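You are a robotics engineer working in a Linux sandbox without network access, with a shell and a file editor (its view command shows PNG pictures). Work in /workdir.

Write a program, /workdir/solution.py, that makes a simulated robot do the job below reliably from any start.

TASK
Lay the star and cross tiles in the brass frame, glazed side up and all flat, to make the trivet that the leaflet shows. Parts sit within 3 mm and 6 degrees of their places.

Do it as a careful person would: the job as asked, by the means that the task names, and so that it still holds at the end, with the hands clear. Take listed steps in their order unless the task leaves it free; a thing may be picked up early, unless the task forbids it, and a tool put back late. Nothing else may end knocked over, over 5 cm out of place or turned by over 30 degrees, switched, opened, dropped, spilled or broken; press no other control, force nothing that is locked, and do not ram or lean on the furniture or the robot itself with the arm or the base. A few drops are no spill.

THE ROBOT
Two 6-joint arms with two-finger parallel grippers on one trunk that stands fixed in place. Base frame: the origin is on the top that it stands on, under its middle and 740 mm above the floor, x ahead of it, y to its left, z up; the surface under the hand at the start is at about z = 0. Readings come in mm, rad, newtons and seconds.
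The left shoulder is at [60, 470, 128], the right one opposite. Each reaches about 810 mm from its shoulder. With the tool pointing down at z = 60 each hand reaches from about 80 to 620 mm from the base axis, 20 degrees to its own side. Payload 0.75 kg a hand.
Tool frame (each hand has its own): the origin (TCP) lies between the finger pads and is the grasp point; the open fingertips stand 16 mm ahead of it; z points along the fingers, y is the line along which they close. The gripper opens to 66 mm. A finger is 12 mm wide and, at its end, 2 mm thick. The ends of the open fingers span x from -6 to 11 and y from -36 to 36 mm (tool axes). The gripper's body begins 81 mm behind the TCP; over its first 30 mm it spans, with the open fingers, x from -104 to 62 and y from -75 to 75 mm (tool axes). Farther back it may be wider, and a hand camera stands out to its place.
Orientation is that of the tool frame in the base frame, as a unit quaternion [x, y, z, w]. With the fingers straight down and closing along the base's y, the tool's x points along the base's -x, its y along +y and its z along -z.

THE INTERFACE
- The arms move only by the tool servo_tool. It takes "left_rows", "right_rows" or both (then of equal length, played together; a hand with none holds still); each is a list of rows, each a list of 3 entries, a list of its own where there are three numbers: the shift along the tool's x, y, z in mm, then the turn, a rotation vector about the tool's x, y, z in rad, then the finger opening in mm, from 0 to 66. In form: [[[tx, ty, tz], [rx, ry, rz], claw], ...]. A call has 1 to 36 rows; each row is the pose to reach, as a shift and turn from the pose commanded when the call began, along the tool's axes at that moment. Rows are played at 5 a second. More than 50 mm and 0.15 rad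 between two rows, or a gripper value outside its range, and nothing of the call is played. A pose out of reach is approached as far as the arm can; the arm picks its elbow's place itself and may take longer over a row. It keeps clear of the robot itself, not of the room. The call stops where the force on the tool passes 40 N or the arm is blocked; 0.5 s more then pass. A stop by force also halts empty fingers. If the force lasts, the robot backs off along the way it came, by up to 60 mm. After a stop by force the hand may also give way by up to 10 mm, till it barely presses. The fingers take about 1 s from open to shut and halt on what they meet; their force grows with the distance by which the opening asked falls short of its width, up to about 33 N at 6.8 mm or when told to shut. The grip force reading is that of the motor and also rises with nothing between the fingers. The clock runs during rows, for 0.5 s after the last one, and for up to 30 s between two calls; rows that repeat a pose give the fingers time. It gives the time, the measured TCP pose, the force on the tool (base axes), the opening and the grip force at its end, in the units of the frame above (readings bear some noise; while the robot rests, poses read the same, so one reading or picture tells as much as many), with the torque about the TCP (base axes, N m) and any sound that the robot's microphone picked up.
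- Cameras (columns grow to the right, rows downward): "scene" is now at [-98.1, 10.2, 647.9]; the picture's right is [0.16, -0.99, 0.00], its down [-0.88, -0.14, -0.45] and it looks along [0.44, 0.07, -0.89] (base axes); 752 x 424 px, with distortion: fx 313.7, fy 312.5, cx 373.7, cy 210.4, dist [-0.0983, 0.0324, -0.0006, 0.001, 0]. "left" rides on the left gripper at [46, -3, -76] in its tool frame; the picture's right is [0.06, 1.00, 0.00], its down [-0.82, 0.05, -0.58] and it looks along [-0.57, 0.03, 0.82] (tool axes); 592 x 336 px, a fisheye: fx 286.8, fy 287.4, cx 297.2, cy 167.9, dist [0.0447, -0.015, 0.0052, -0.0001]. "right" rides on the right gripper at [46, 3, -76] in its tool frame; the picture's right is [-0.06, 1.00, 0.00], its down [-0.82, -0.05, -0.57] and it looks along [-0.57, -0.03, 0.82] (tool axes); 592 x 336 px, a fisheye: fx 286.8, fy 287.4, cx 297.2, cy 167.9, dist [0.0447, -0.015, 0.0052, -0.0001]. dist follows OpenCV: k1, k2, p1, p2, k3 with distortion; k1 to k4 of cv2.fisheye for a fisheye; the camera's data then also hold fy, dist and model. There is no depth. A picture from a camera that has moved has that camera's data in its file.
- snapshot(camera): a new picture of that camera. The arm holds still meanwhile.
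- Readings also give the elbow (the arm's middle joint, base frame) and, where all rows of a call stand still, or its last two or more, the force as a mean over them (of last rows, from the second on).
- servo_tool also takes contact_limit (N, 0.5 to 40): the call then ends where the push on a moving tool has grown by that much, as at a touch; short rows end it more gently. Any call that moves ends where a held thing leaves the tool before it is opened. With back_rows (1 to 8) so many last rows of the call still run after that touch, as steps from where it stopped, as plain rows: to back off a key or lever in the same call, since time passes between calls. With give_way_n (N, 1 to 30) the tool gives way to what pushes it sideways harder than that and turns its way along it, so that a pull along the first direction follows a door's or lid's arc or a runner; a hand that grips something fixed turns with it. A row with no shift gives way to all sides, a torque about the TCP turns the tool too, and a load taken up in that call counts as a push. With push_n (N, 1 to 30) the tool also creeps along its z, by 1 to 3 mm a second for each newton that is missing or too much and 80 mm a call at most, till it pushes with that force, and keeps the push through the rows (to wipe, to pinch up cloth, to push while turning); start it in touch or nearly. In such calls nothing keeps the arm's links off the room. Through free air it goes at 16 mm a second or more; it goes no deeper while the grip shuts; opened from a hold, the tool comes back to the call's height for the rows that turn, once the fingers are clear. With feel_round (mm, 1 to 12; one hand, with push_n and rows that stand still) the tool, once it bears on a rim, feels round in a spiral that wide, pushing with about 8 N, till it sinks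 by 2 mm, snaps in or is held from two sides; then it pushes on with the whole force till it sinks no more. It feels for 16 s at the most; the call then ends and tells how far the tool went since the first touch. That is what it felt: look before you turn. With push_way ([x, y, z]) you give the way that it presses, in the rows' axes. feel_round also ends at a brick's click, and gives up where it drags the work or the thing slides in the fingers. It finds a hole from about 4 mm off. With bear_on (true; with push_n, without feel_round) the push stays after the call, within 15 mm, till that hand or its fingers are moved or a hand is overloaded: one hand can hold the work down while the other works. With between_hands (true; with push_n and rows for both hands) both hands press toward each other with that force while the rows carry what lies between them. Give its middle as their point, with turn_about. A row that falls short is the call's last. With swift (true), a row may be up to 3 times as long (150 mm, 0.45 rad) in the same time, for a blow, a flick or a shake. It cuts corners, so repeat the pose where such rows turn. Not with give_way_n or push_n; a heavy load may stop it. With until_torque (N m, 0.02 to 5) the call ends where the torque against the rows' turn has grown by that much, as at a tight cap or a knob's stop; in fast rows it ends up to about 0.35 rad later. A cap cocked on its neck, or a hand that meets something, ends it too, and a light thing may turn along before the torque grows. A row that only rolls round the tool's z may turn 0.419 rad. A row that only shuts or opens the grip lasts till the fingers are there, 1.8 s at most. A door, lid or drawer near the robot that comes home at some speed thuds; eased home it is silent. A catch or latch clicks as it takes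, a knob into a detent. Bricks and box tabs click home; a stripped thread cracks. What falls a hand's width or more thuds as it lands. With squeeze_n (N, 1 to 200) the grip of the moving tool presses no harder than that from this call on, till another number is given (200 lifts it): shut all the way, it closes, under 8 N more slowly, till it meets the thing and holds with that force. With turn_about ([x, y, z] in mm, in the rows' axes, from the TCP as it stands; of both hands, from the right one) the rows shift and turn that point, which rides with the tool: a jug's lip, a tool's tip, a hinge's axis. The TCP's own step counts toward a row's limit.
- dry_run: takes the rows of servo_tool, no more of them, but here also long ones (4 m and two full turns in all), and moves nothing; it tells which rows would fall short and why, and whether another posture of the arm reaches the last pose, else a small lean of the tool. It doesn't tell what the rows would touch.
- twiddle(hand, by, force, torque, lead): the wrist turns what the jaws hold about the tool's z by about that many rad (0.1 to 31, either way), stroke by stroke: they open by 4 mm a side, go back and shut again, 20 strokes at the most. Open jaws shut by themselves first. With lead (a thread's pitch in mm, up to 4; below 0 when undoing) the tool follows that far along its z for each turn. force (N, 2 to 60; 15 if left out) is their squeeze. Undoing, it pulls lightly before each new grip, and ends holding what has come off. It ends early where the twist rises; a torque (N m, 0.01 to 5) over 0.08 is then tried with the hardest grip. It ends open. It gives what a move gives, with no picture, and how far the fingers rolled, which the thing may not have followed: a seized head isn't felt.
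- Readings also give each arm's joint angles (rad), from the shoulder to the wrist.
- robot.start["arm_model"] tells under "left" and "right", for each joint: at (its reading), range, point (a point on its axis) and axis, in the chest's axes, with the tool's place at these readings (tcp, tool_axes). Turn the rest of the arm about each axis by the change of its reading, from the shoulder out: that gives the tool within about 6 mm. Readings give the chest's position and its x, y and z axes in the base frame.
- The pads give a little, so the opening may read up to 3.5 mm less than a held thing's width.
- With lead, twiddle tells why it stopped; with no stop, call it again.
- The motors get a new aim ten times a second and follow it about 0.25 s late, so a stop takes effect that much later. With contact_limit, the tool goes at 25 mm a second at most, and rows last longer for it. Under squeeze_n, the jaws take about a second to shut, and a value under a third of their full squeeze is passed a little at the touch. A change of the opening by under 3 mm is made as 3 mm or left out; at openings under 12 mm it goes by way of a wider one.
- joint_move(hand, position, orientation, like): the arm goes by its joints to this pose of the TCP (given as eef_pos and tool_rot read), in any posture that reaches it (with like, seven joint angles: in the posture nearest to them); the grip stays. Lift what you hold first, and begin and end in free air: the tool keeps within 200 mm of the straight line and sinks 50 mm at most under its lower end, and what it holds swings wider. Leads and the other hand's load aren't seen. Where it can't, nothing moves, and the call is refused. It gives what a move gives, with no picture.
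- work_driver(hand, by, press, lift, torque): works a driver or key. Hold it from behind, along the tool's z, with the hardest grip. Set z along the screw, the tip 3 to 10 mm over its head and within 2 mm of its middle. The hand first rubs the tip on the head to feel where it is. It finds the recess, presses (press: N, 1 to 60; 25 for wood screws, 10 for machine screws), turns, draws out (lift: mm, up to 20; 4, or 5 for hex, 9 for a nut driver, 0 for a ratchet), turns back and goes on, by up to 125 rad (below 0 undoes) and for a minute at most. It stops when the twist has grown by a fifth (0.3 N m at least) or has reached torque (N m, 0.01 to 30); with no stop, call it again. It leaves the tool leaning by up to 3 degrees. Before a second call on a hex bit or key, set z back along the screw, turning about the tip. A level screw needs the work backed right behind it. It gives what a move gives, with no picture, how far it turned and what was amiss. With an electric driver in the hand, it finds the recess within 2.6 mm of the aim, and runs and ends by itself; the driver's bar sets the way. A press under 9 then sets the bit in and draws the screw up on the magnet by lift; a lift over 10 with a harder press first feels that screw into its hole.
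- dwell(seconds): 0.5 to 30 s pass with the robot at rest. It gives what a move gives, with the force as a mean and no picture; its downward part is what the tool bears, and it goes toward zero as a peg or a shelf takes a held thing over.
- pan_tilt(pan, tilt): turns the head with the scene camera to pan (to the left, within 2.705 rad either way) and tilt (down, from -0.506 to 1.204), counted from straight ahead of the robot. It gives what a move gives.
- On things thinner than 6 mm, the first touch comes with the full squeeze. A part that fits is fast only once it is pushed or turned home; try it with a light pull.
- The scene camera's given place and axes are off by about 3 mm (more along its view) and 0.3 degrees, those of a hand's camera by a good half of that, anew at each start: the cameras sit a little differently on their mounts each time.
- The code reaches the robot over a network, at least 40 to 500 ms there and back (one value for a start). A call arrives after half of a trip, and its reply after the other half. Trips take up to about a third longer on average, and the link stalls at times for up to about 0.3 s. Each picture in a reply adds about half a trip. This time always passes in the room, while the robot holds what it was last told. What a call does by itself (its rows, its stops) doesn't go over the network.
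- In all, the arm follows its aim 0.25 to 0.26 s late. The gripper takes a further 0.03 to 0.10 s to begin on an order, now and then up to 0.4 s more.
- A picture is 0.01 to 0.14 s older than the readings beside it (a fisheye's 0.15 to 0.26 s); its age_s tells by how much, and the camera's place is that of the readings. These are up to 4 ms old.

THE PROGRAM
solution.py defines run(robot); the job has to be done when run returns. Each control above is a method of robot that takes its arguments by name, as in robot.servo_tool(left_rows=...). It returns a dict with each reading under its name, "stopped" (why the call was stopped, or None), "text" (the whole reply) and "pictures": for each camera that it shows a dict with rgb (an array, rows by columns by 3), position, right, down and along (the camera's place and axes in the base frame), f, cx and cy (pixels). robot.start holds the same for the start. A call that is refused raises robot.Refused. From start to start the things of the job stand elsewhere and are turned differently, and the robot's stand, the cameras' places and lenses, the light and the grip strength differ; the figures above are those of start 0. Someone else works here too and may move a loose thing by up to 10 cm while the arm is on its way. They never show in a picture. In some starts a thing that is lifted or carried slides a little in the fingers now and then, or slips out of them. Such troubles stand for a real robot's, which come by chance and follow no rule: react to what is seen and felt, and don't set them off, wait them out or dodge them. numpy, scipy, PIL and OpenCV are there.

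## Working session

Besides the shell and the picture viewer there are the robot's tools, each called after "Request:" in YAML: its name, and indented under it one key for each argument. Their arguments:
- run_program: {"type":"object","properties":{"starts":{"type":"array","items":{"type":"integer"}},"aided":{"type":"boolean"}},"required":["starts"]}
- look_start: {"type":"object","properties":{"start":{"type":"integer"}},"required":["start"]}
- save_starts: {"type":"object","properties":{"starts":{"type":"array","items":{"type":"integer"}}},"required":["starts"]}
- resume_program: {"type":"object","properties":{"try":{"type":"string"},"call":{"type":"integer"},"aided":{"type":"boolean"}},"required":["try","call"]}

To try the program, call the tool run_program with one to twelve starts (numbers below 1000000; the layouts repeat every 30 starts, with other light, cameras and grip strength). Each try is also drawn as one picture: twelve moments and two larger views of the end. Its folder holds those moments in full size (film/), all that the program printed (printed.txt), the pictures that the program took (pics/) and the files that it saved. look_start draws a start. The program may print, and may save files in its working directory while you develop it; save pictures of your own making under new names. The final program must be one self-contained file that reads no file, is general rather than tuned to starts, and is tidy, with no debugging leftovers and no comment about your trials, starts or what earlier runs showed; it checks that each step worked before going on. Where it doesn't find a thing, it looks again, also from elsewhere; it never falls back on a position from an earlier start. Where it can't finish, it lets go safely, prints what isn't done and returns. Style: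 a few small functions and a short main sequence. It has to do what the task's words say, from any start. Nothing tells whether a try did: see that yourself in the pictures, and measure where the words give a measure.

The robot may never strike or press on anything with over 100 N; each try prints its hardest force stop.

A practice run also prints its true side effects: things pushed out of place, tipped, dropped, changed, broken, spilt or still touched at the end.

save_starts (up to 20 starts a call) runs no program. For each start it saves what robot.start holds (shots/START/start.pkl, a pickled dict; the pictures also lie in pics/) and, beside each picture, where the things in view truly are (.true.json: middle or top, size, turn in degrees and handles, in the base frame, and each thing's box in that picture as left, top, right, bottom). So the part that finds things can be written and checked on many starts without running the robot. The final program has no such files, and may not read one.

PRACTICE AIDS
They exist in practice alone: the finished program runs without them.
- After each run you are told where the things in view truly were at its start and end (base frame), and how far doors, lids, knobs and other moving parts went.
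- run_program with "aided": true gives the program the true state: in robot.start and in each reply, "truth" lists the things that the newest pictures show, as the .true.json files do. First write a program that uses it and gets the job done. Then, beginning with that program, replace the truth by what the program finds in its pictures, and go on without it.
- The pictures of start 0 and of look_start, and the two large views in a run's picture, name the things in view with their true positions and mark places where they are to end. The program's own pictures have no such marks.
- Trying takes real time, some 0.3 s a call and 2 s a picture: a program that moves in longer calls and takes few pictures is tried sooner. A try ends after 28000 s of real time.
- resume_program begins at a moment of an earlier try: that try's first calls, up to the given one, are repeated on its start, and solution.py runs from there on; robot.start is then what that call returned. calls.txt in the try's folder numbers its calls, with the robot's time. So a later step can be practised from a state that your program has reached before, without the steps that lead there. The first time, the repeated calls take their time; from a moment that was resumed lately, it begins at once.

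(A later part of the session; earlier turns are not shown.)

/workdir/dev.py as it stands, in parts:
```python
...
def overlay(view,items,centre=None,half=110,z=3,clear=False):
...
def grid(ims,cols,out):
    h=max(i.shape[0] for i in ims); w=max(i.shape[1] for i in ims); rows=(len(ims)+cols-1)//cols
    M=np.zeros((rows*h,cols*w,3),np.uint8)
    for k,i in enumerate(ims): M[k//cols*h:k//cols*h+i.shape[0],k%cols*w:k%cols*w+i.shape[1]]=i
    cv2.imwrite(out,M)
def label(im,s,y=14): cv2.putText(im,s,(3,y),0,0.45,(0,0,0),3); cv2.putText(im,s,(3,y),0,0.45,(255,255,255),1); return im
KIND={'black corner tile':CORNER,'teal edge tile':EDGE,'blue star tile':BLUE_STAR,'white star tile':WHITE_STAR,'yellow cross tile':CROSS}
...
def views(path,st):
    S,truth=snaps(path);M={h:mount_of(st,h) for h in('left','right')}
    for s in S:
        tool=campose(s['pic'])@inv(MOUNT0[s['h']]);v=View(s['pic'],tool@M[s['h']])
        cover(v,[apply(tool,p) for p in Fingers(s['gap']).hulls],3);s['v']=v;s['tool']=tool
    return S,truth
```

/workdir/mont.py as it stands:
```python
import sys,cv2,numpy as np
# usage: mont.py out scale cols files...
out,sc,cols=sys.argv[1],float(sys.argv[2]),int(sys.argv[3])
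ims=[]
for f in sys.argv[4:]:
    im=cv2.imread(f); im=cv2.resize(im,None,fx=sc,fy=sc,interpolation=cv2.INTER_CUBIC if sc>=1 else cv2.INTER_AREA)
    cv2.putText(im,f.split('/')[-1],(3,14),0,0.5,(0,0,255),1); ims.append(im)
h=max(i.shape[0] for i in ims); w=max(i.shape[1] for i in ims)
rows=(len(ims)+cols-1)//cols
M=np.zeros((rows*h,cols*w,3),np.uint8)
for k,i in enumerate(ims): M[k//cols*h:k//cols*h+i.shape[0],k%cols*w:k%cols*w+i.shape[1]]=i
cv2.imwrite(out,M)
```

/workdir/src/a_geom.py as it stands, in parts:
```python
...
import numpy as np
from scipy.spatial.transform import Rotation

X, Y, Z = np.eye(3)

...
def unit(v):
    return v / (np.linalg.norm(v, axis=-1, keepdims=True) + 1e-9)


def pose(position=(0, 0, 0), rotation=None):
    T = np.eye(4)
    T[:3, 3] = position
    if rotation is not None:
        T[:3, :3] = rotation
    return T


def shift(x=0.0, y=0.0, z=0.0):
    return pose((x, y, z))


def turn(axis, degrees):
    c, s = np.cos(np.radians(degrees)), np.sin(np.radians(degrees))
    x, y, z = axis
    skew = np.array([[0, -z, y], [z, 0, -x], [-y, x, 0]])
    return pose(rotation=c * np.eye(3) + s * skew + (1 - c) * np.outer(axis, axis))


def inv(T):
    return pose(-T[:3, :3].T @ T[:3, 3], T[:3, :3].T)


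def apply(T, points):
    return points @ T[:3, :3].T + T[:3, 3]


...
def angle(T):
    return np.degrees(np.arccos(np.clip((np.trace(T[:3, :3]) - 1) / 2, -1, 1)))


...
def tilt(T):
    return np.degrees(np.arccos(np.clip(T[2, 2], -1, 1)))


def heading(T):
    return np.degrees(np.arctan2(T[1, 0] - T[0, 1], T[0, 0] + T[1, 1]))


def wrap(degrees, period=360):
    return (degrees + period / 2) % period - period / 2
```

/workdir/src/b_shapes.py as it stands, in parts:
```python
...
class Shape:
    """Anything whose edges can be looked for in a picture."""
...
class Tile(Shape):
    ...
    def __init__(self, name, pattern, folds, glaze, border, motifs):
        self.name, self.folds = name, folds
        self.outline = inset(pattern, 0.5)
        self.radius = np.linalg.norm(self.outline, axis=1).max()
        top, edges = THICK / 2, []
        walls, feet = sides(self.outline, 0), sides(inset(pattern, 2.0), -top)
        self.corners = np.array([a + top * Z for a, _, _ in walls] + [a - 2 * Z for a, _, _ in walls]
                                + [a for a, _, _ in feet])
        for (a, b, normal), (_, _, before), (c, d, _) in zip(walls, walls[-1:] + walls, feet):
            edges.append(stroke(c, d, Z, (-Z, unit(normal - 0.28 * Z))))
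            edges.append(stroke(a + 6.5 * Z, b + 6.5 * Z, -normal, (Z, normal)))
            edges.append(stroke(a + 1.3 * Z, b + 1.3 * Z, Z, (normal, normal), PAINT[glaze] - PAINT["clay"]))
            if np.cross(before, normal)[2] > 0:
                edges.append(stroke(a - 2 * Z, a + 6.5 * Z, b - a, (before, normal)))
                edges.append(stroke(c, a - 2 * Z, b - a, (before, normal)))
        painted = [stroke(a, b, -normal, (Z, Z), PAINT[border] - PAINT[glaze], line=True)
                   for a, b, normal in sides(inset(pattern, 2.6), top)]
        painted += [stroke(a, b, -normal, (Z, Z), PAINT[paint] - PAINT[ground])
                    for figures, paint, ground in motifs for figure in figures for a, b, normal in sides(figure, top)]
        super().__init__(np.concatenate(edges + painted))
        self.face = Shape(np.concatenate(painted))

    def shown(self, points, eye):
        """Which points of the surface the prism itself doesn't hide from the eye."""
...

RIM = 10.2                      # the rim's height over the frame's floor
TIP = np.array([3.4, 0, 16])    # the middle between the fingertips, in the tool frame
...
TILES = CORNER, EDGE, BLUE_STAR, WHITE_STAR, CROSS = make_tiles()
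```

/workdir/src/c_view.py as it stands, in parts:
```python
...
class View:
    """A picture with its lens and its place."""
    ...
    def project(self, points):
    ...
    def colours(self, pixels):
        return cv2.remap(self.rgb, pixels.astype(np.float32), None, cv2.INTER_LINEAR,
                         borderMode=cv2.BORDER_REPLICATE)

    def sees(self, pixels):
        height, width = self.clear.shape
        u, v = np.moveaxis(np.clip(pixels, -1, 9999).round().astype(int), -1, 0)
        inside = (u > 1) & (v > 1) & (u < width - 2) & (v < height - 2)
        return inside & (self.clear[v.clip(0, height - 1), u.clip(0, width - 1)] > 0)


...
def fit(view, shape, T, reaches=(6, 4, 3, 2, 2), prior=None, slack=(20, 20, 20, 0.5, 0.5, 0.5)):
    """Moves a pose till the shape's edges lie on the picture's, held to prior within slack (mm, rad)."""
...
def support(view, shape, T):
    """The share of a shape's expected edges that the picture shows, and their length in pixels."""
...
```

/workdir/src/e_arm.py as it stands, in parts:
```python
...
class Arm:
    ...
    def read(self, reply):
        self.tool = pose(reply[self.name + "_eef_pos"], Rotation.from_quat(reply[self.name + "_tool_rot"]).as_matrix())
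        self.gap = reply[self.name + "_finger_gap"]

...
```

```bash
cd /workdir
cat > src/d_find.py <<'EOF'


# ---------------------------------------------------------------- knowing a tile from near by

def resting_turns(kind):
    """The ways in which a tile can lie: glaze up, propped on something, on an edge, glaze down."""
    step = 15 if kind is CORNER else 9
    lying = np.arange(0, 360 / kind.folds, step)
    around = np.arange(0, 360, step)
    ways = [[turn(Z, yaw) @ face for yaw in lying] for face in (np.eye(4), turn(X, 180))]
    if kind.folds == 1:
        ways += [[turn(Z, yaw) @ turn(axis, lean) for yaw in around] for axis in (X, Y) for lean in (-26, 26)]
    backs = {CORNER: (0, 90, 225), EDGE: (0, 135, 225), CROSS: (45,)}.get(kind, (22.5,))
    return ways + [[turn(Z, yaw) @ turn(X, 85) @ turn(Z, back) for yaw in around] for back in backs]


class Patch:
    """What a view shows round a point, square to the line of sight at a pixel a mm, as edges of eight directions."""

    def __init__(self, view, point, reach):
        self.point, self.reach, self.half = point, reach, reach + 42
        self.sight = point - view.place[:3, 3]
        right = unit(np.cross(view.place[:3, 1], self.sight))
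        self.axes = np.array([right, np.cross(unit(self.sight), right), unit(self.sight)])
        ticks = np.arange(-self.half, self.half + 0.1, 0.5)
        pixels = view.project(point + np.dstack(np.meshgrid(ticks, ticks)) @ self.axes[:2])
        picture, seen = cv2.pyrDown(view.colours(pixels)), view.sees(pixels[::2, ::2])
        across, down = (cv2.Sobel(picture, -1, *order) / 8 for order in ((1, 0), (0, 1)))
        slopes = [np.linalg.norm(np.cos(a) * across + np.sin(a) * down, axis=2) for a in np.arange(8) * np.pi / 8]
        edges = [np.where(seen, np.tanh(np.maximum(slopes[k] - 2 * slopes[k - 4], 0) / 8), 0.3) for k in range(8)]
        edges = [cv2.GaussianBlur(cv2.dilate(edge.astype(np.float32), np.ones((3, 3))), (0, 0), 1) for edge in edges]
        self.windows = np.lib.stride_tricks.sliding_window_view(np.array(edges) - 0.4, (2 * reach + 1,) * 2, (1, 2))

    def match(self, kind, turned):
        """The best score and pose for a tile that is turned so."""
        edges = kind.coarse[(kind.coarse["faces"] @ (self.axes[2] @ turned[:3, :3])).min(1) < -0.2]
        into = (self.axes @ turned[:3, :3]).T
        points, along = (edges["point"] - kind.middle) @ into, edges["along"] @ into
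        spots = np.round(points[:, :2] / (1 + points[:, 2:] / np.linalg.norm(self.sight))).astype(int) + 42
        way = np.round(np.arctan2(along[:, 0], -along[:, 1]) * 8 / np.pi).astype(int) % 8
        weights = np.linalg.norm(along[:, :2], axis=1).astype(np.float32)
        scores = np.tensordot(weights, self.windows[way, spots[:, 1], spots[:, 0]], 1)
        row, column = np.unravel_index(scores.argmax(), scores.shape)
        middle = self.point + np.array([column - self.reach, row - self.reach]) @ self.axes[:2]
        return scores.max() * 3 / np.sqrt(weights.sum() * 3), pose(middle) @ turned @ pose(-kind.middle)


def recognise(view, point, kinds=TILES, reach=14):
    """The kind and pose of the tile that a view shows within reach of a point, or None."""
    patch, guesses = Patch(view, point, reach), []
    for kind in kinds:
        for way in resting_turns(kind):
            matches = sorted((patch.match(kind, turned) for turned in way), key=lambda match: -match[0])
            other = next((m for m in matches if angle(inv(m[1]) @ matches[0][1]) > 40), None)
            guesses += [(score, kind, T) for score, T in filter(None, (matches[0], other))]
    found = []
    for _, kind, T in sorted(guesses, key=lambda guess: -guess[0])[:14]:
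        T = fit(view, kind, T, (7, 5, 4, 3, 2, 2), slack=(8, 8, 5, 0.2, 0.2, 0.2))
        share, length = support(view, kind, T)
        found.append(((share - 0.4) * length, share, kind, T))
    return sorted(found, key=lambda entry: -entry[0])
EOF
python3 - <<'EOF'
s=open('/workdir/src/b_shapes.py').read()
s=s.replace("""        self.face = Shape(np.concatenate(painted))
""","""        self.face = Shape(np.concatenate(painted))
        self.coarse = self.edges[~self.edges["line"]][::3]
""").replace("""        self.radius = np.linalg.norm(self.outline, axis=1).max()
""","""        self.middle = np.r_[(self.outline.min(0) + self.outline.max(0)) / 2, 0]
""")
open('/workdir/src/b_shapes.py','w').write(s)
EOF
cat > /tmp/t6.py <<'EOF'
exec(open('/workdir/dev.py').read())
import multiprocessing as mp
def job(st):
    S,truth=views(f'runs/007_start{st}/log.pkl',st); out=[]; rng=np.random.default_rng(st)
    for k,s in enumerate(S):
        t=s['tile']
        if not t or 'tile' not in t['name']: continue
        t0=time.time(); c=np.array(t['centre'])
        f=recognise(s['v'],np.r_[c[:2]+rng.normal(0,2,2),13]); dt=time.time()-t0
        sc,sh,kind,T=f[0]
        rival=next((g for g in f if g[2] is not kind or angle(inv(g[3])@T)>15 and (kind.folds==1 or abs(tilt(g[3])-tilt(T))>15)),(0,0,kind,T))
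        ok=kind is KIND[t['name']] and abs(tilt(T)-t['tilt'])<8
        im=overlay(s['v'],[(kind,T)],s['v'].project(c),70,2)
        label(im,f"{st}/{k} {kind.name} {tilt(T):.0f}/{t['tilt']} s{sh:.2f} {sc:.0f} r{rival[0]:.0f}")
        out.append((ok,sh,sc,rival[0],dt,im,tilt(T)-t['tilt'],apply(T,kind.middle)-c))
    return out
with mp.Pool(2) as p: R=sum(p.map(job,[1,3,7,8,11,15,19,22,26,29]),[])
print(len(R),'bad',sum(not r[0] for r in R),'time',np.mean([r[4] for r in R]),'share pct',np.percentile([r[1] for r in R if r[0]],[0,5,25,50]), 'tilt err',np.std([r[6] for r in R if r[0]]))
R.sort(key=lambda r:(r[0],1-r[3]/r[2]))
grid([r[5] for r in R[:24]],6,'v/a.png')
EOF
OMP_NUM_THREADS=1 OPENBLAS_NUM_THREADS=1 python3 /tmp/t6.py
```

```text
162 bad 3 time 0.29832795372715704 share pct [0.42 0.61 0.75 0.81] tilt err 2.4534250087201266
```

View /workdir/v/a.png

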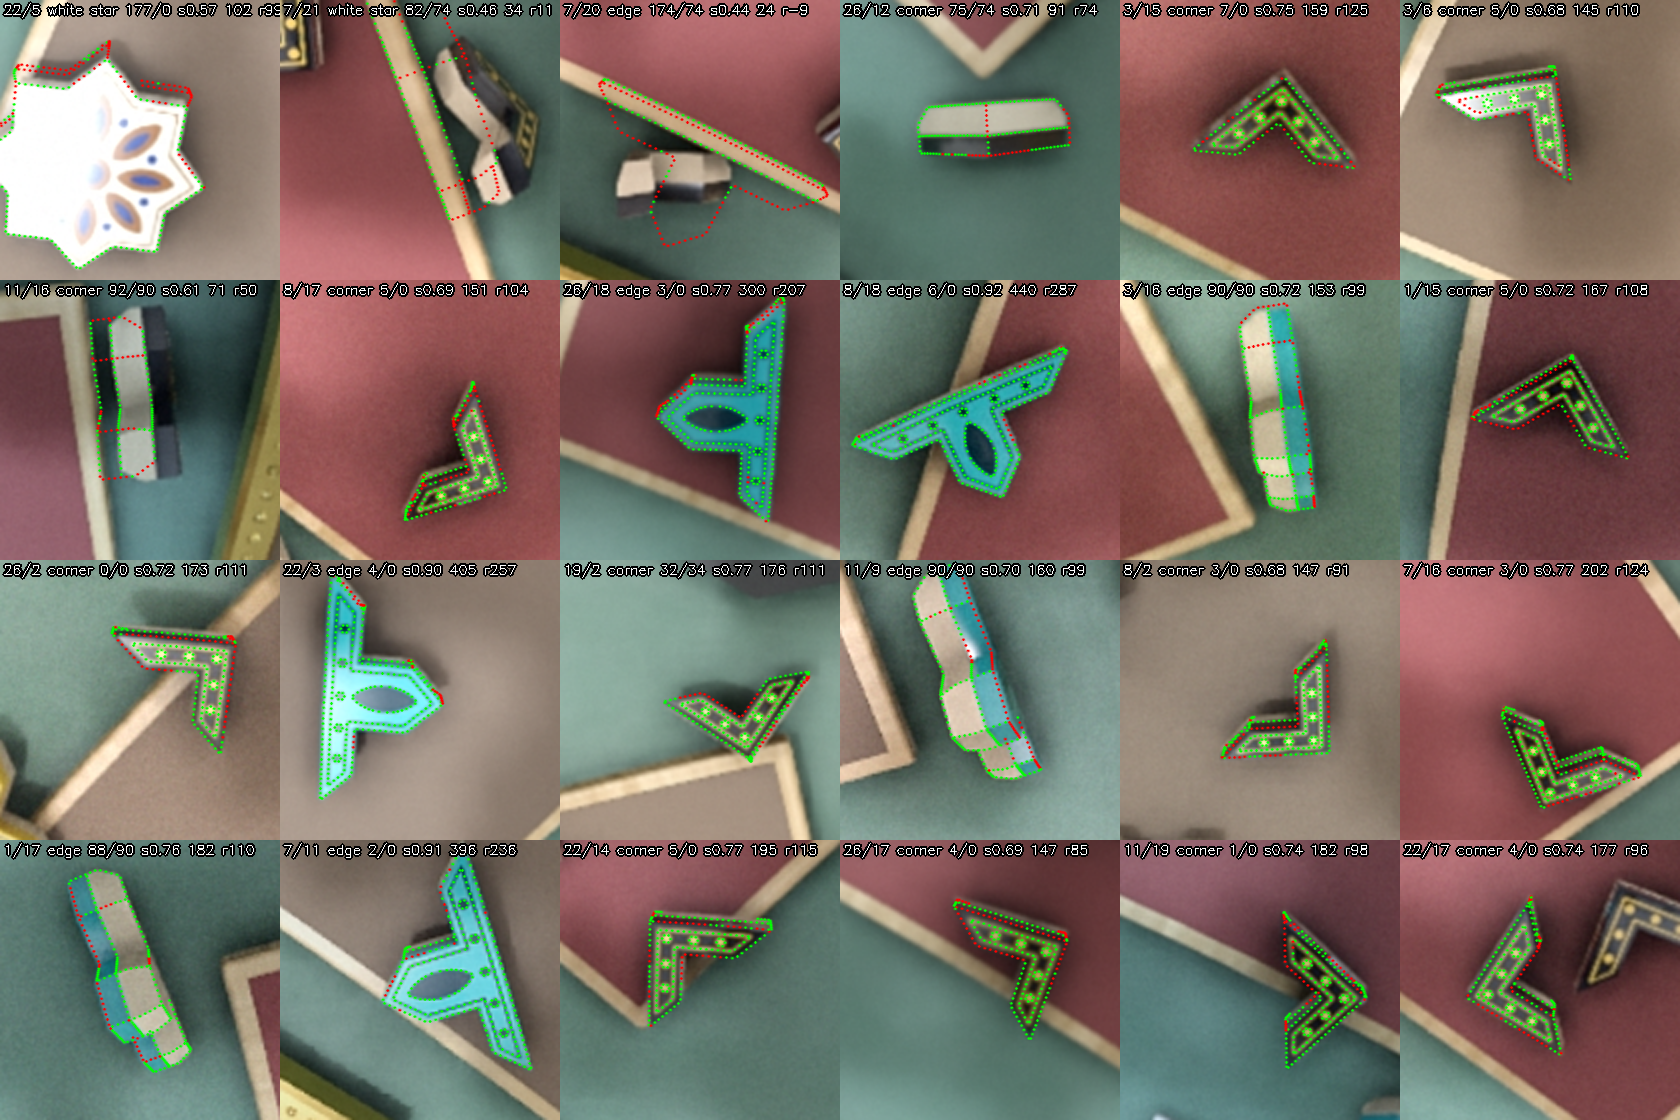

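```bash
cd /workdir && python3 mont.py v/a.png 1 2 shots/12/pics/000_scene.png shots/27/pics/000_scene.png shots/12/pics/000_left.png shots/27/pics/000_left.png; python3 - <<'EOF'
import json,glob
for s in (12,27):
    T={}
    for f in glob.glob(f'/workdir/shots/{s}/pics/*.true.json'):
        d=json.load(open(f))
        for t in d if isinstance(d,list) else d['things']: T[tuple(t['centre'])]=t
    print(s,'; '.join(f"{t['name'].split()[1][:4]} {[int(c) for c in t['centre']]} y{t['yaw']:.0f} t{t['tilt']}" for t in T.values()))
EOF
```

```text
12 triv [537, -32, 10] y-83 t0; corn [465, -413, 16] y-159 t0; edge [441, -326, 16] y120 t0; star [612, -419, 16] y-164 t0; corn [419, 147, 7] y145 t0; edge [630, 246, 16] y-122 t0; star [608, -303, 16] y96 t0; corn [523, -252, 16] y140 t0; edge [437, -167, 12] y-84 t24; star [678, 120, 13] y14 t13; corn [586, 118, 16] y-102 t0; edge [435, 380, 11] y13 t30; star [616, 386, 14] y27 t14; cros [609, -206, 16] y99 t0; leaf [270, -35, 133] y91 t0; felt [556, -302, 5] y89 t0
27 triv [645, -21, 10] y-19 t0; corn [446, -232, 13] y-8 t29; edge [506, -306, 16] y159 t0; star [644, -444, 16] y-92 t0; corn [543, 179, 16] y-98 t0; edge [423, 264, 16] y-75 t90; star [433, -411, 16] y-131 t0; corn [429, -303, 0] y80 t90; edge [495, -165, 16] y65 t0; star [633, 138, 16] y155 t0; corn [416, 188, 16] y-119 t90; edge [619, 239, 16] y154 t0; star [607, 332, 16] y111 t0; cros [674, -342, 13] y-73 t13; leaf [268, 20, 133] y91 t0; felt [553, -306, 5] y82 t0
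```

View /workdir/v/a.png

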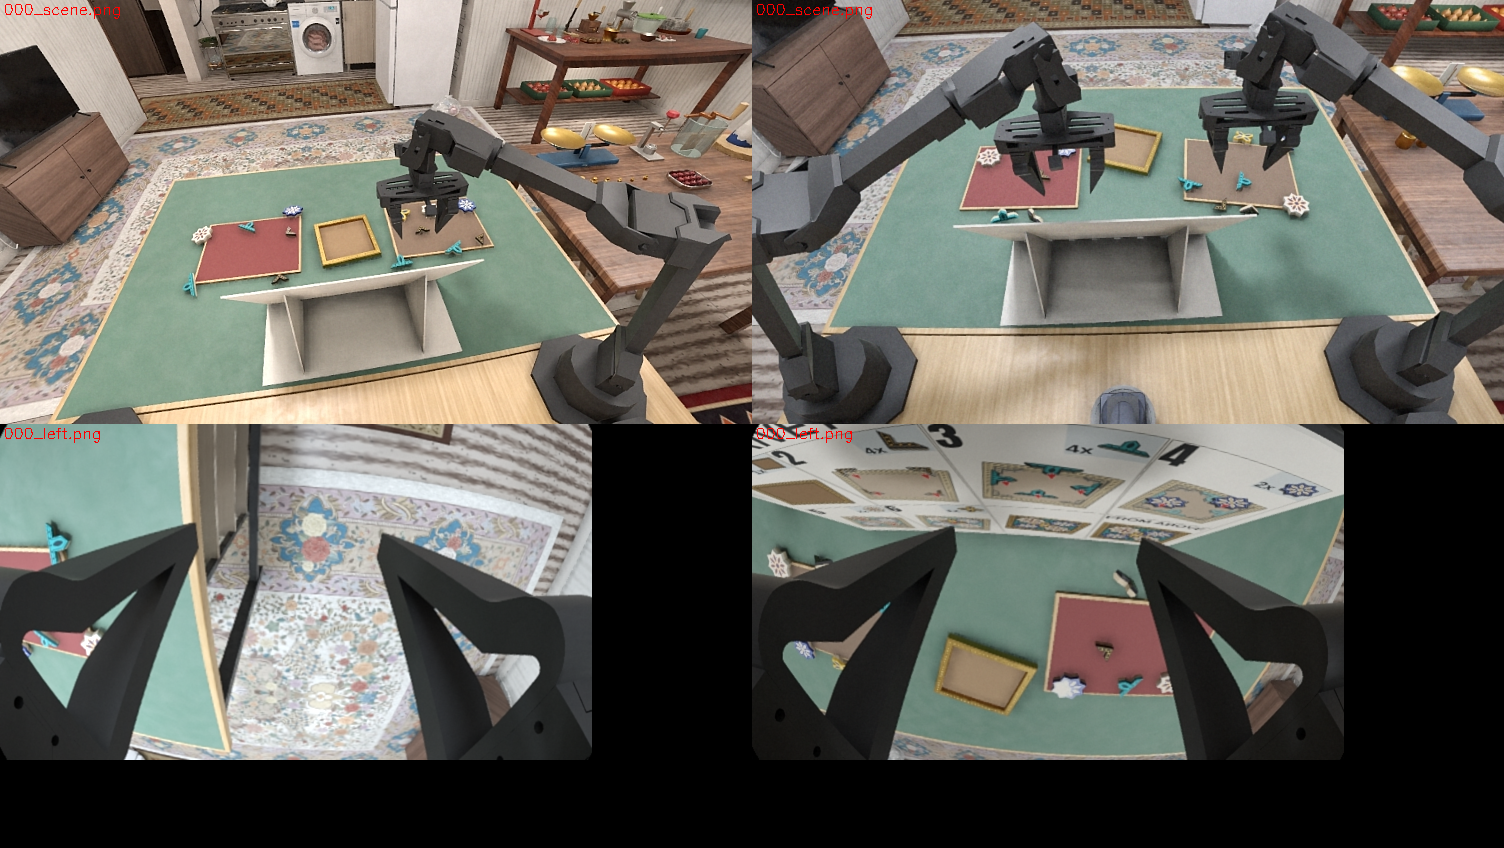

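```bash
cd /workdir && cat > src/d_table.py <<'EOF'


# ---------------------------------------------------------------- the table from the head

CELL = 2.0                      # mm of the table for each pixel of its map
GRID = np.dstack(np.meshgrid(np.arange(-20, 780, CELL), np.arange(-620, 620, CELL), indexing="ij"))


def disc(radius):
    return cv2.getStructuringElement(cv2.MORPH_ELLIPSE, (2 * round(radius / CELL) + 1,) * 2)


def largest(mask):
    _, labels, stats, _ = cv2.connectedComponentsWithStats(mask.astype(np.uint8))
    return (labels == 1 + stats[1:, cv2.CC_STAT_AREA].argmax()).astype(np.uint8)


def hull(mask):
    return cv2.fillConvexPoly(np.zeros_like(mask), cv2.convexHull(cv2.findNonZero(mask)), 1)


def plan_view(view, height):
    pixels = view.project(np.dstack([GRID, np.full(GRID.shape[:2], height)]))
    return view.colours(pixels), view.sees(pixels)


def greenness(rgb):
    return (rgb[..., 1] - rgb[..., 0]) / (rgb[..., 1] + 20)


def find_frame(view):
    """The pose of the square ring of brass."""
    rgb, seen = plan_view(view, 18)
    brass = np.clip((rgb[..., :2].min(2) - rgb[..., 2]) / (rgb[..., 1] + 20), 0, 0.5) * seen
    ticks, best = np.arange(-130, 131, CELL), (-np.inf, None)
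    for yaw in range(-45, 45, 2):
        out = np.abs(np.dstack(np.meshgrid(ticks, ticks, indexing="ij")) @ turn(Z, yaw)[:2, :2]).max(2)
        ring, beside = np.abs(out - 73) < 5, np.abs(np.abs(out - 73) - 14) < 3
        scores = cv2.filter2D(brass, -1, ring / ring.sum() - beside / beside.sum())
        if scores.max() > best[0]:
            best = scores.max(), shift(*GRID.reshape(-1, 2)[scores.argmax()], 7.8) @ turn(Z, yaw)
    return best


def oddness(rgb):
    """How little each place looks like anything that goes on in a line from it, as cloths and rims do."""
    rgb = cv2.GaussianBlur(np.sqrt(rgb + 10), (0, 0), 1)
    size, least = rgb.shape[1::-1], np.full(rgb.shape[:2], np.inf, np.float32)
    for way in np.radians(np.arange(0, 360, 3)):
        total = np.zeros_like(least)
        for far in np.arange(16, 100, 12) / CELL:
            moved = cv2.warpAffine(rgb, np.array([[1, 0, far * np.cos(way)], [0, 1, far * np.sin(way)]]), size,
                                   borderMode=cv2.BORDER_REPLICATE)
            total += np.minimum(cv2.transform(cv2.absdiff(moved, rgb), np.ones((1, 3))), 6)
        least = np.minimum(least, total / 7)
    return least
EOF
cat > /tmp/t7.py <<'EOF'
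exec(open('/workdir/dev.py').read())
ims=[];import multiprocessing as mp
def scene(st):
    D=pickle.load(open(f'runs/007_start{st}/log.pkl','rb'))
    return View([e for e in D['log'] if e['hand']=='scene'][0]['r']['pictures']['scene']),D['truth']
for st in (1,7,8,15):
    v,truth=scene(st); t0=time.time()
    sc,F=find_frame(v); t=[t for t in truth if 'frame' in t['name']][0]; t1=time.time()
    rgb,seen=plan_view(v,13); o=oddness(rgb)
    print(st,round(sc,2),F[:2,3]-t['centre'][:2],wrap(heading(F)-t['yaw'],90),t1-t0,time.time()-t1)
    ims+=[rgb[::-1,::-1,::-1].clip(0,255).astype(np.uint8),cv2.cvtColor((o[::-1,::-1]*50).clip(0,255).astype(np.uint8),cv2.COLOR_GRAY2BGR)]
grid(ims,2,'v/a.png')
EOF
python3 /tmp/t7.py
```

```text
1 0.28 [-3. -2.] 0.0 0.6394526958465576 1.0271685123443604
7 0.27 [1. 5.] 1.0 0.632025957107544 1.1033072471618652
8 0.26 [-1.  3.] 0.0 0.5830726623535156 1.0973436832427979
15 0.29 [ 1. -3.] 0.0 0.5855891704559326 1.352229356765747
```

View /workdir/v/a.png

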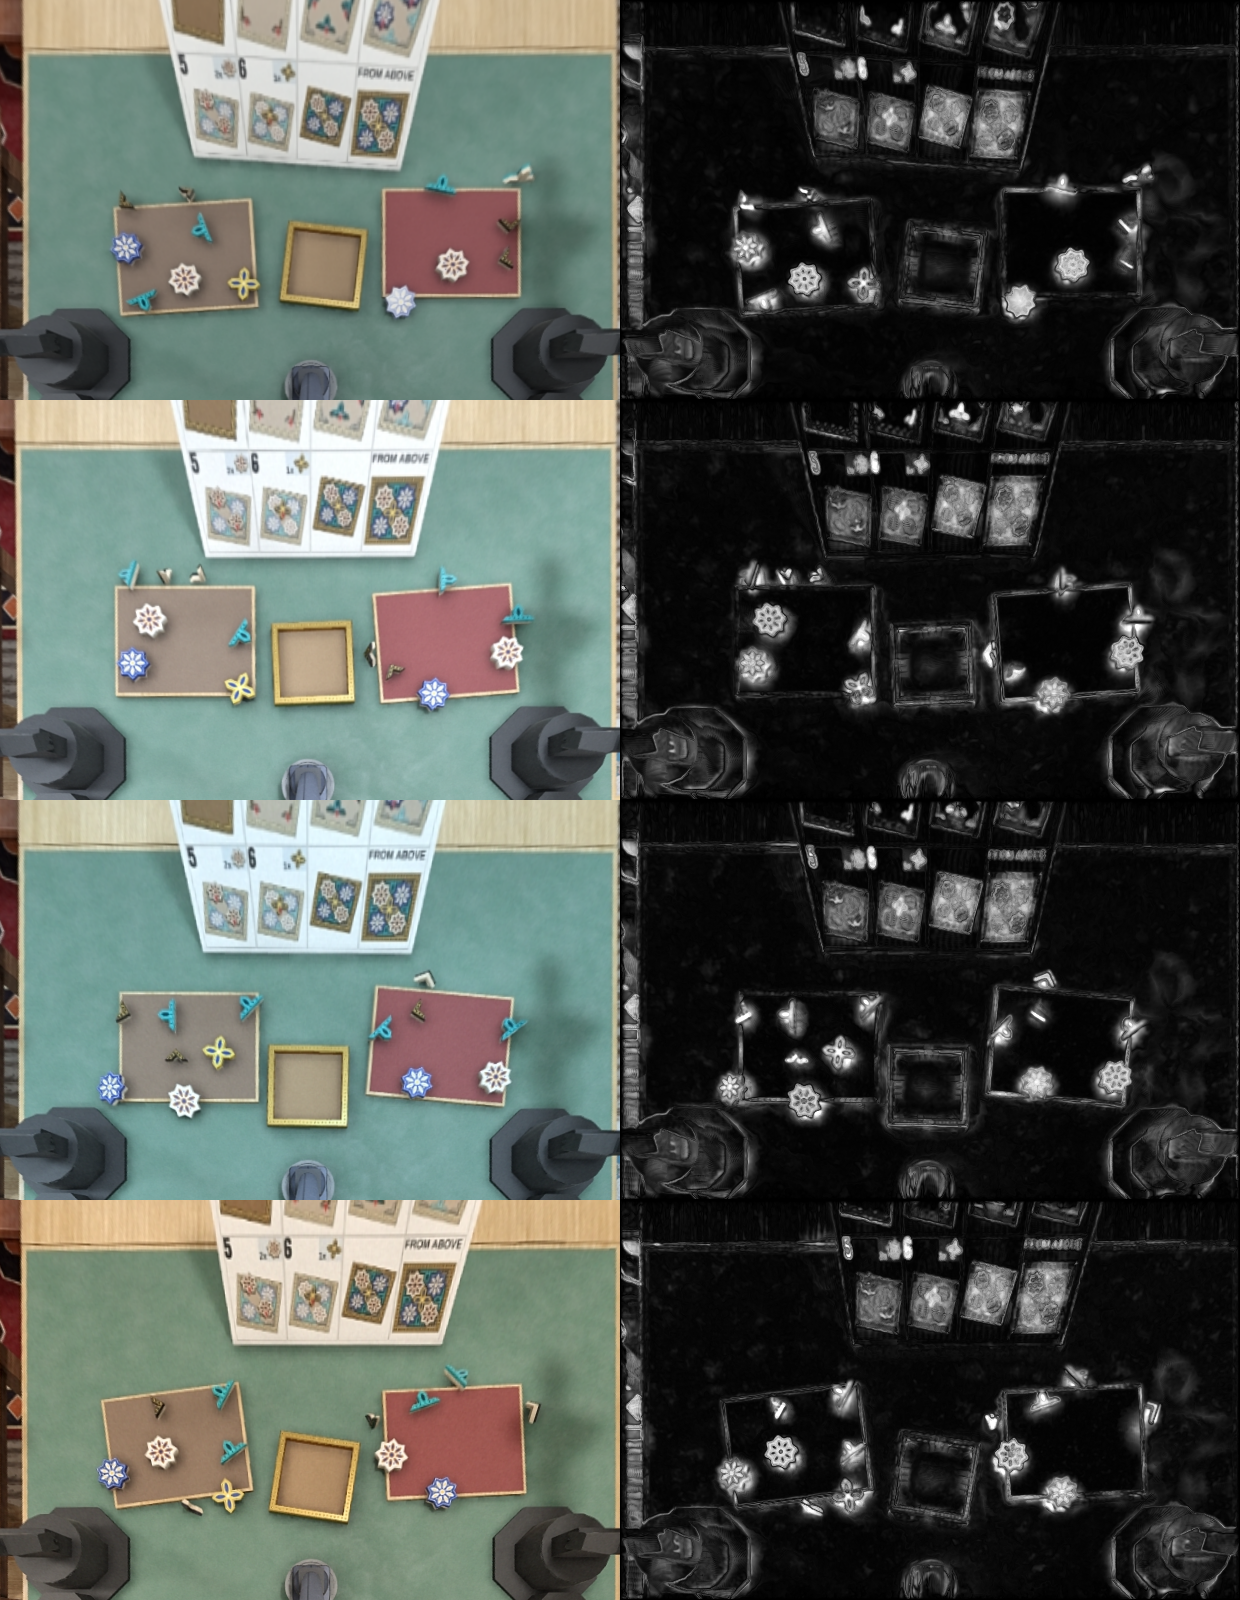

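```bash
cd /workdir && python3 - <<'EOF'
s=open('src/d_table.py').read()
a=s.index("def greenness"); b=s.index("def find_frame")
s=s[:a]+s[b:]
s=s.replace("""            best = scores.max(), shift(*GRID.reshape(-1, 2)[scores.argmax()], 7.8) @ turn(Z, yaw)
    return best
""","""            best = scores.max(), shift(*GRID.reshape(-1, 2)[scores.argmax()], FLOOR) @ turn(Z, yaw)
    return best[1] if best[0] > 0.1 else None


def find_leaflet(pale):
    \"\"\"The middle of the easel's near edge, with x pointing away from the robot.\"\"\"
    points = GRID[pale > 0]
    columns = np.flatnonzero(pale.any(0))
    edge = GRID[pale.argmax(0)[columns], columns]
    edge = edge[edge[:, 0] < np.percentile(edge[:, 0], 25) + 50]
    slope, offset = siegelslopes(edge[:, 0], edge[:, 1])
    foot = shift(x=offset) @ turn(Z, -np.degrees(np.arctan(slope)))
    points = apply(inv(foot), np.c_[points, np.zeros(len(points))])
    return foot @ shift(y=points[points[:, 0] < 60, 1].mean())
""")
s+='''

class Table:
    """What the head sees: the frame, the leaflet, the spots that may be tiles, and the bare cloth."""

    def __init__(self, view):
        rgb, seen = plan_view(view, 0)
        smooth = cv2.GaussianBlur(rgb, (0, 0), 1.5) + 10
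        green = largest(seen & (smooth[..., 1] > 1.14 * smooth[..., 0]))
        ratio = smooth / np.median(smooth[green > 0], 0)
        warmth = ratio[..., 0] / ratio[..., 1]
        cloth = cv2.erode(hull(largest(seen & (np.abs(warmth - 1) < 0.12))), disc(12))
        pale = cloth & (warmth > 1.15) & (ratio[..., 2] > 0.8 * ratio[..., 0] - 0.25) & (ratio[..., 2] > 0.9)
        pale = hull(largest(cv2.morphologyEx(pale, cv2.MORPH_OPEN, disc(4))))
        self.leaflet, self.frame = find_leaflet(pale), find_frame(view)
        room = cloth & (1 - cv2.dilate(pale, disc(6)))
        for foot, radius in (((0, 0), 70), ((60, 470), 115), ((60, -470), 115)):
            room &= np.linalg.norm(GRID - foot, axis=2) > radius
        odd = oddness(plan_view(view, 13)[0]) * room
        self.bare = cv2.distanceTransform(room & (np.abs(warmth - 1) < 0.15) & (odd < 1.5), cv2.DIST_L2, 5) * CELL
        blobs = cv2.GaussianBlur(np.clip(odd - 1.2, 0, 1.5), (0, 0), 9 / CELL)
        blobs += cv2.GaussianBlur(blobs, (0, 0), 16 / CELL)
        peaks = (blobs == cv2.dilate(blobs, disc(16))) & (blobs > 0.15)
        self.strength = -np.sort(-blobs[peaks])
        self.spots = [np.r_[spot, 13] for spot in GRID[peaks][np.argsort(-blobs[peaks])]]
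'''
open('src/d_table.py','w').write(s)
s=open('src/a_geom.py').read().replace("from scipy.spatial.transform import Rotation\n","from scipy.spatial.transform import Rotation\nfrom scipy.stats import siegelslopes\n")
open('src/a_geom.py','w').write(s)
s=open('src/b_shapes.py').read().replace("RIM = 10.2  ","FLOOR = 7.8                     # the height of the frame's floor over the table\nRIM = 10.2  ")
open('src/b_shapes.py','w').write(s)
EOF
cat > /tmp/t7.py <<'EOF'
exec(open('/workdir/dev.py').read())
np.set_printoptions(precision=1,suppress=True,linewidth=200)
ims=[];import multiprocessing as mp
def scene(st):
    D=pickle.load(open(f'runs/007_start{st}/log.pkl','rb'))
    return View([e for e in D['log'] if e['hand']=='scene'][0]['r']['pictures']['scene']),D['truth']
for st in (1,3,7,8,11,15,19,22,26,29):
    v,truth=scene(st); tb=Table(v)
    t=[t for t in truth if 'leaflet' in t['name']][0]
    C=np.array([t['centre'] for t in truth if 'tile' in t['name']])[:,:2]
    d=np.linalg.norm(np.array(tb.spots)[:,None,:2]-C,axis=2)
    print(st,'leaf',apply(inv(tb.leaflet),np.array(t['centre'])),round(wrap(heading(tb.leaflet)-t['yaw'],90),1),'n',len(tb.spots),'maxd',np.sort(d.min(0))[-3:],'weakest true',tb.strength[d.argmin(0)].min().round(2),'false',[(round(float(s),2),round(float(x))) for s,x in zip(tb.strength,d.min(1)) if x>16])
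    im=plan_view(v,13)[0][:,:,::-1].clip(0,255).astype(np.uint8).copy(); im[tb.bare>50]//=2
    for s in tb.spots: cv2.circle(im,(int((s[1]+620)/2),int((s[0]+20)/2)),3,(255,0,255),-1)
    ims.append(im[::-1,::-1])
grid(ims[4:],2,'v/a.png')
EOF
python3 /tmp/t7.py
```

```text
Traceback (most recent call last):
  File "/tmp/t7.py", line 9, in <module>
    t=[t for t in truth if 'leaflet' in t['name']][0]
      ~~~~~~~~~~~~~~~~~~~~~~~~~~~~~~~~~~~~~~~~~~~~^^^
IndexError: list index out of range
```

View /workdir/v/a.png

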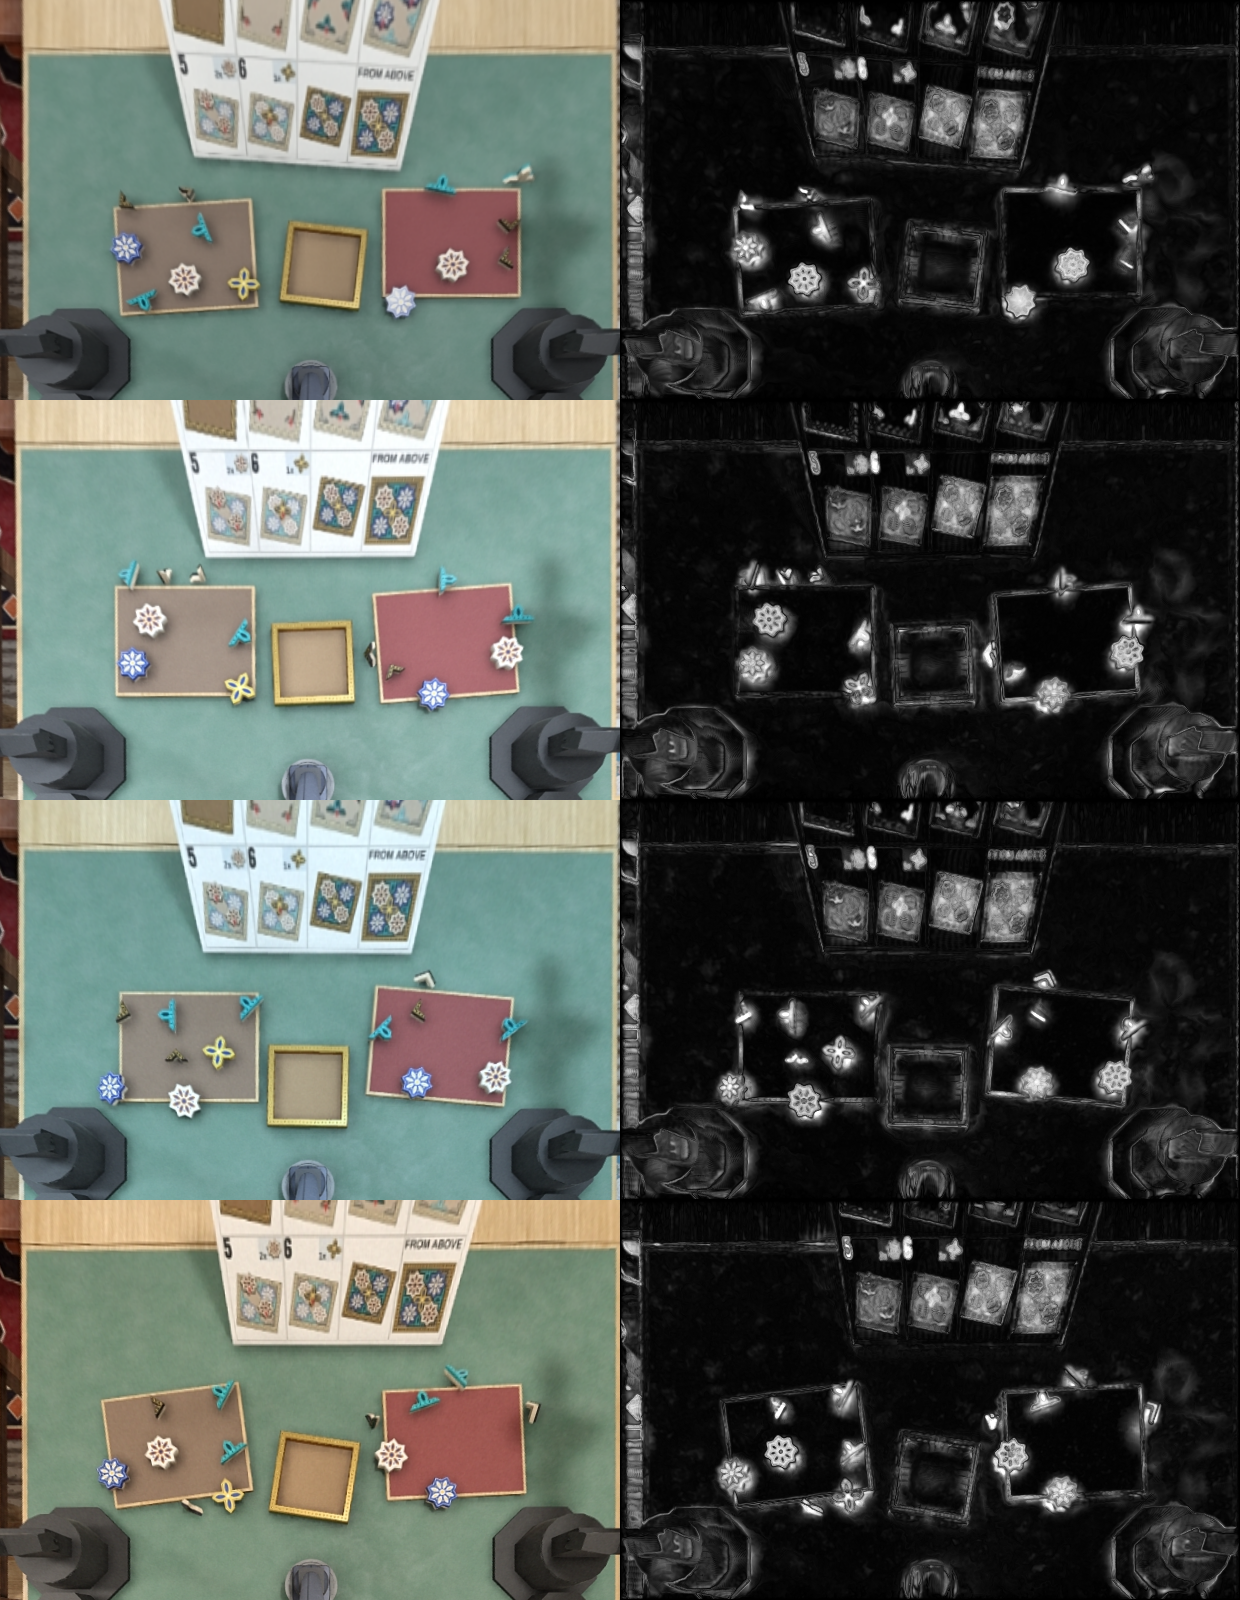

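```bash
cd /workdir && cat >> dev.py <<'EOF'
import json
def alltruth(st):
    T={}
    for f in glob.glob(f'/workdir/shots/{st%30}/pics/*.true.json'):
        d=json.load(open(f))
        for t in d if isinstance(d,list) else d['things']: T[tuple(t['centre'])]=t
    return list(T.values())
EOF
sed -i "s/    t=\[t for t in truth if 'leaflet' in t\['name'\]\]\[0\]/    t=([t for t in truth+alltruth(st) if 'leaflet' in t['name']]+[dict(centre=[0,0,0],yaw=0)])[0]/" /tmp/t7.py && python3 /tmp/t7.py
```

```text
1 leaf [-458.3  -58.4    0. ] -3.8 n 28 maxd [ 8.2 12.  16.6] weakest true 0.76 false [(1.5, 17), (1.02, 20), (0.73, 44), (0.67, 81), (0.59, 57), (0.47, 199), (0.41, 106), (0.36, 155), (0.34, 88), (0.25, 88), (0.25, 75), (0.23, 108), (0.22, 110), (0.19, 150), (0.18, 167), (0.16, 225)]
3 leaf [ 88.8  -6.7 133. ] -0.2 n 26 maxd [10.6 10.6 14. ] weakest true 1.12 false [(2.03, 18), (0.6, 59), (0.44, 66), (0.43, 79), (0.42, 149), (0.4, 49), (0.34, 161), (0.31, 84), (0.25, 98), (0.24, 71), (0.19, 113), (0.17, 112), (0.17, 196)]
7 leaf [-476.     0.3    0. ] 0.0 n 24 maxd [15.  17.1 72.4] weakest true 1.0 false [(1.57, 17), (0.46, 128), (0.42, 144), (0.4, 73), (0.37, 75), (0.33, 69), (0.32, 99), (0.32, 83), (0.26, 83), (0.24, 98), (0.23, 79), (0.2, 226), (0.17, 91)]
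8 leaf [-483.5   -9.1    0. ] -0.5 n 26 maxd [ 8.1  8.2 11.7] weakest true 1.03 false [(0.63, 69), (0.61, 219), (0.56, 78), (0.55, 61), (0.51, 90), (0.49, 131), (0.47, 148), (0.42, 188), (0.41, 155), (0.34, 99), (0.32, 103), (0.25, 110), (0.16, 230)]
11 leaf [-457.6   95.4    0. ] 2.6 n 19 maxd [ 8.1  9.2 13. ] weakest true 1.09 false [(0.39, 125), (0.38, 135), (0.23, 88), (0.22, 119), (0.21, 207), (0.2, 64)]
15 leaf [ 87.    5.3 133. ] 0.0 n 27 maxd [10.8 11.  12.2] weakest true 1.45 false [(0.57, 90), (0.46, 131), (0.38, 71), (0.36, 114), (0.35, 116), (0.32, 110), (0.3, 168), (0.27, 73), (0.27, 151), (0.23, 97), (0.23, 109), (0.23, 122), (0.19, 199), (0.17, 256)]
19 leaf [ 85.9  -5.4 133. ] 0.2 n 22 maxd [14.  14.1 16.2] weakest true 1.5 false [(2.26, 16), (0.65, 140), (0.39, 145), (0.31, 163), (0.29, 60), (0.21, 207), (0.19, 147), (0.17, 90), (0.16, 144), (0.16, 161)]
22 leaf [ 90.6   6.2 133. ] 0.3 n 26 maxd [11.4 14.3 20.2] weakest true 1.2 false [(1.44, 20), (0.77, 81), (0.69, 124), (0.45, 79), (0.41, 111), (0.35, 84), (0.32, 157), (0.32, 105), (0.26, 62), (0.19, 120), (0.19, 122), (0.17, 173), (0.17, 307), (0.15, 91)]
26 leaf [-486.   -78.5    0. ] 0.0 n 24 maxd [12.6 15.  21.8] weakest true 0.96 false [(0.96, 22), (0.6, 142), (0.43, 160), (0.38, 75), (0.35, 126), (0.33, 126), (0.33, 151), (0.32, 107), (0.21, 151), (0.2, 209), (0.2, 115), (0.17, 142)]
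29 leaf [-481.4   25.5    0. ] 2.5 n 23 maxd [ 9.5 10.  12.1] weakest true 0.87 false [(0.9, 68), (0.56, 83), (0.54, 73), (0.44, 57), (0.39, 69), (0.36, 152), (0.28, 104), (0.28, 158), (0.28, 66), (0.18, 204)]
```

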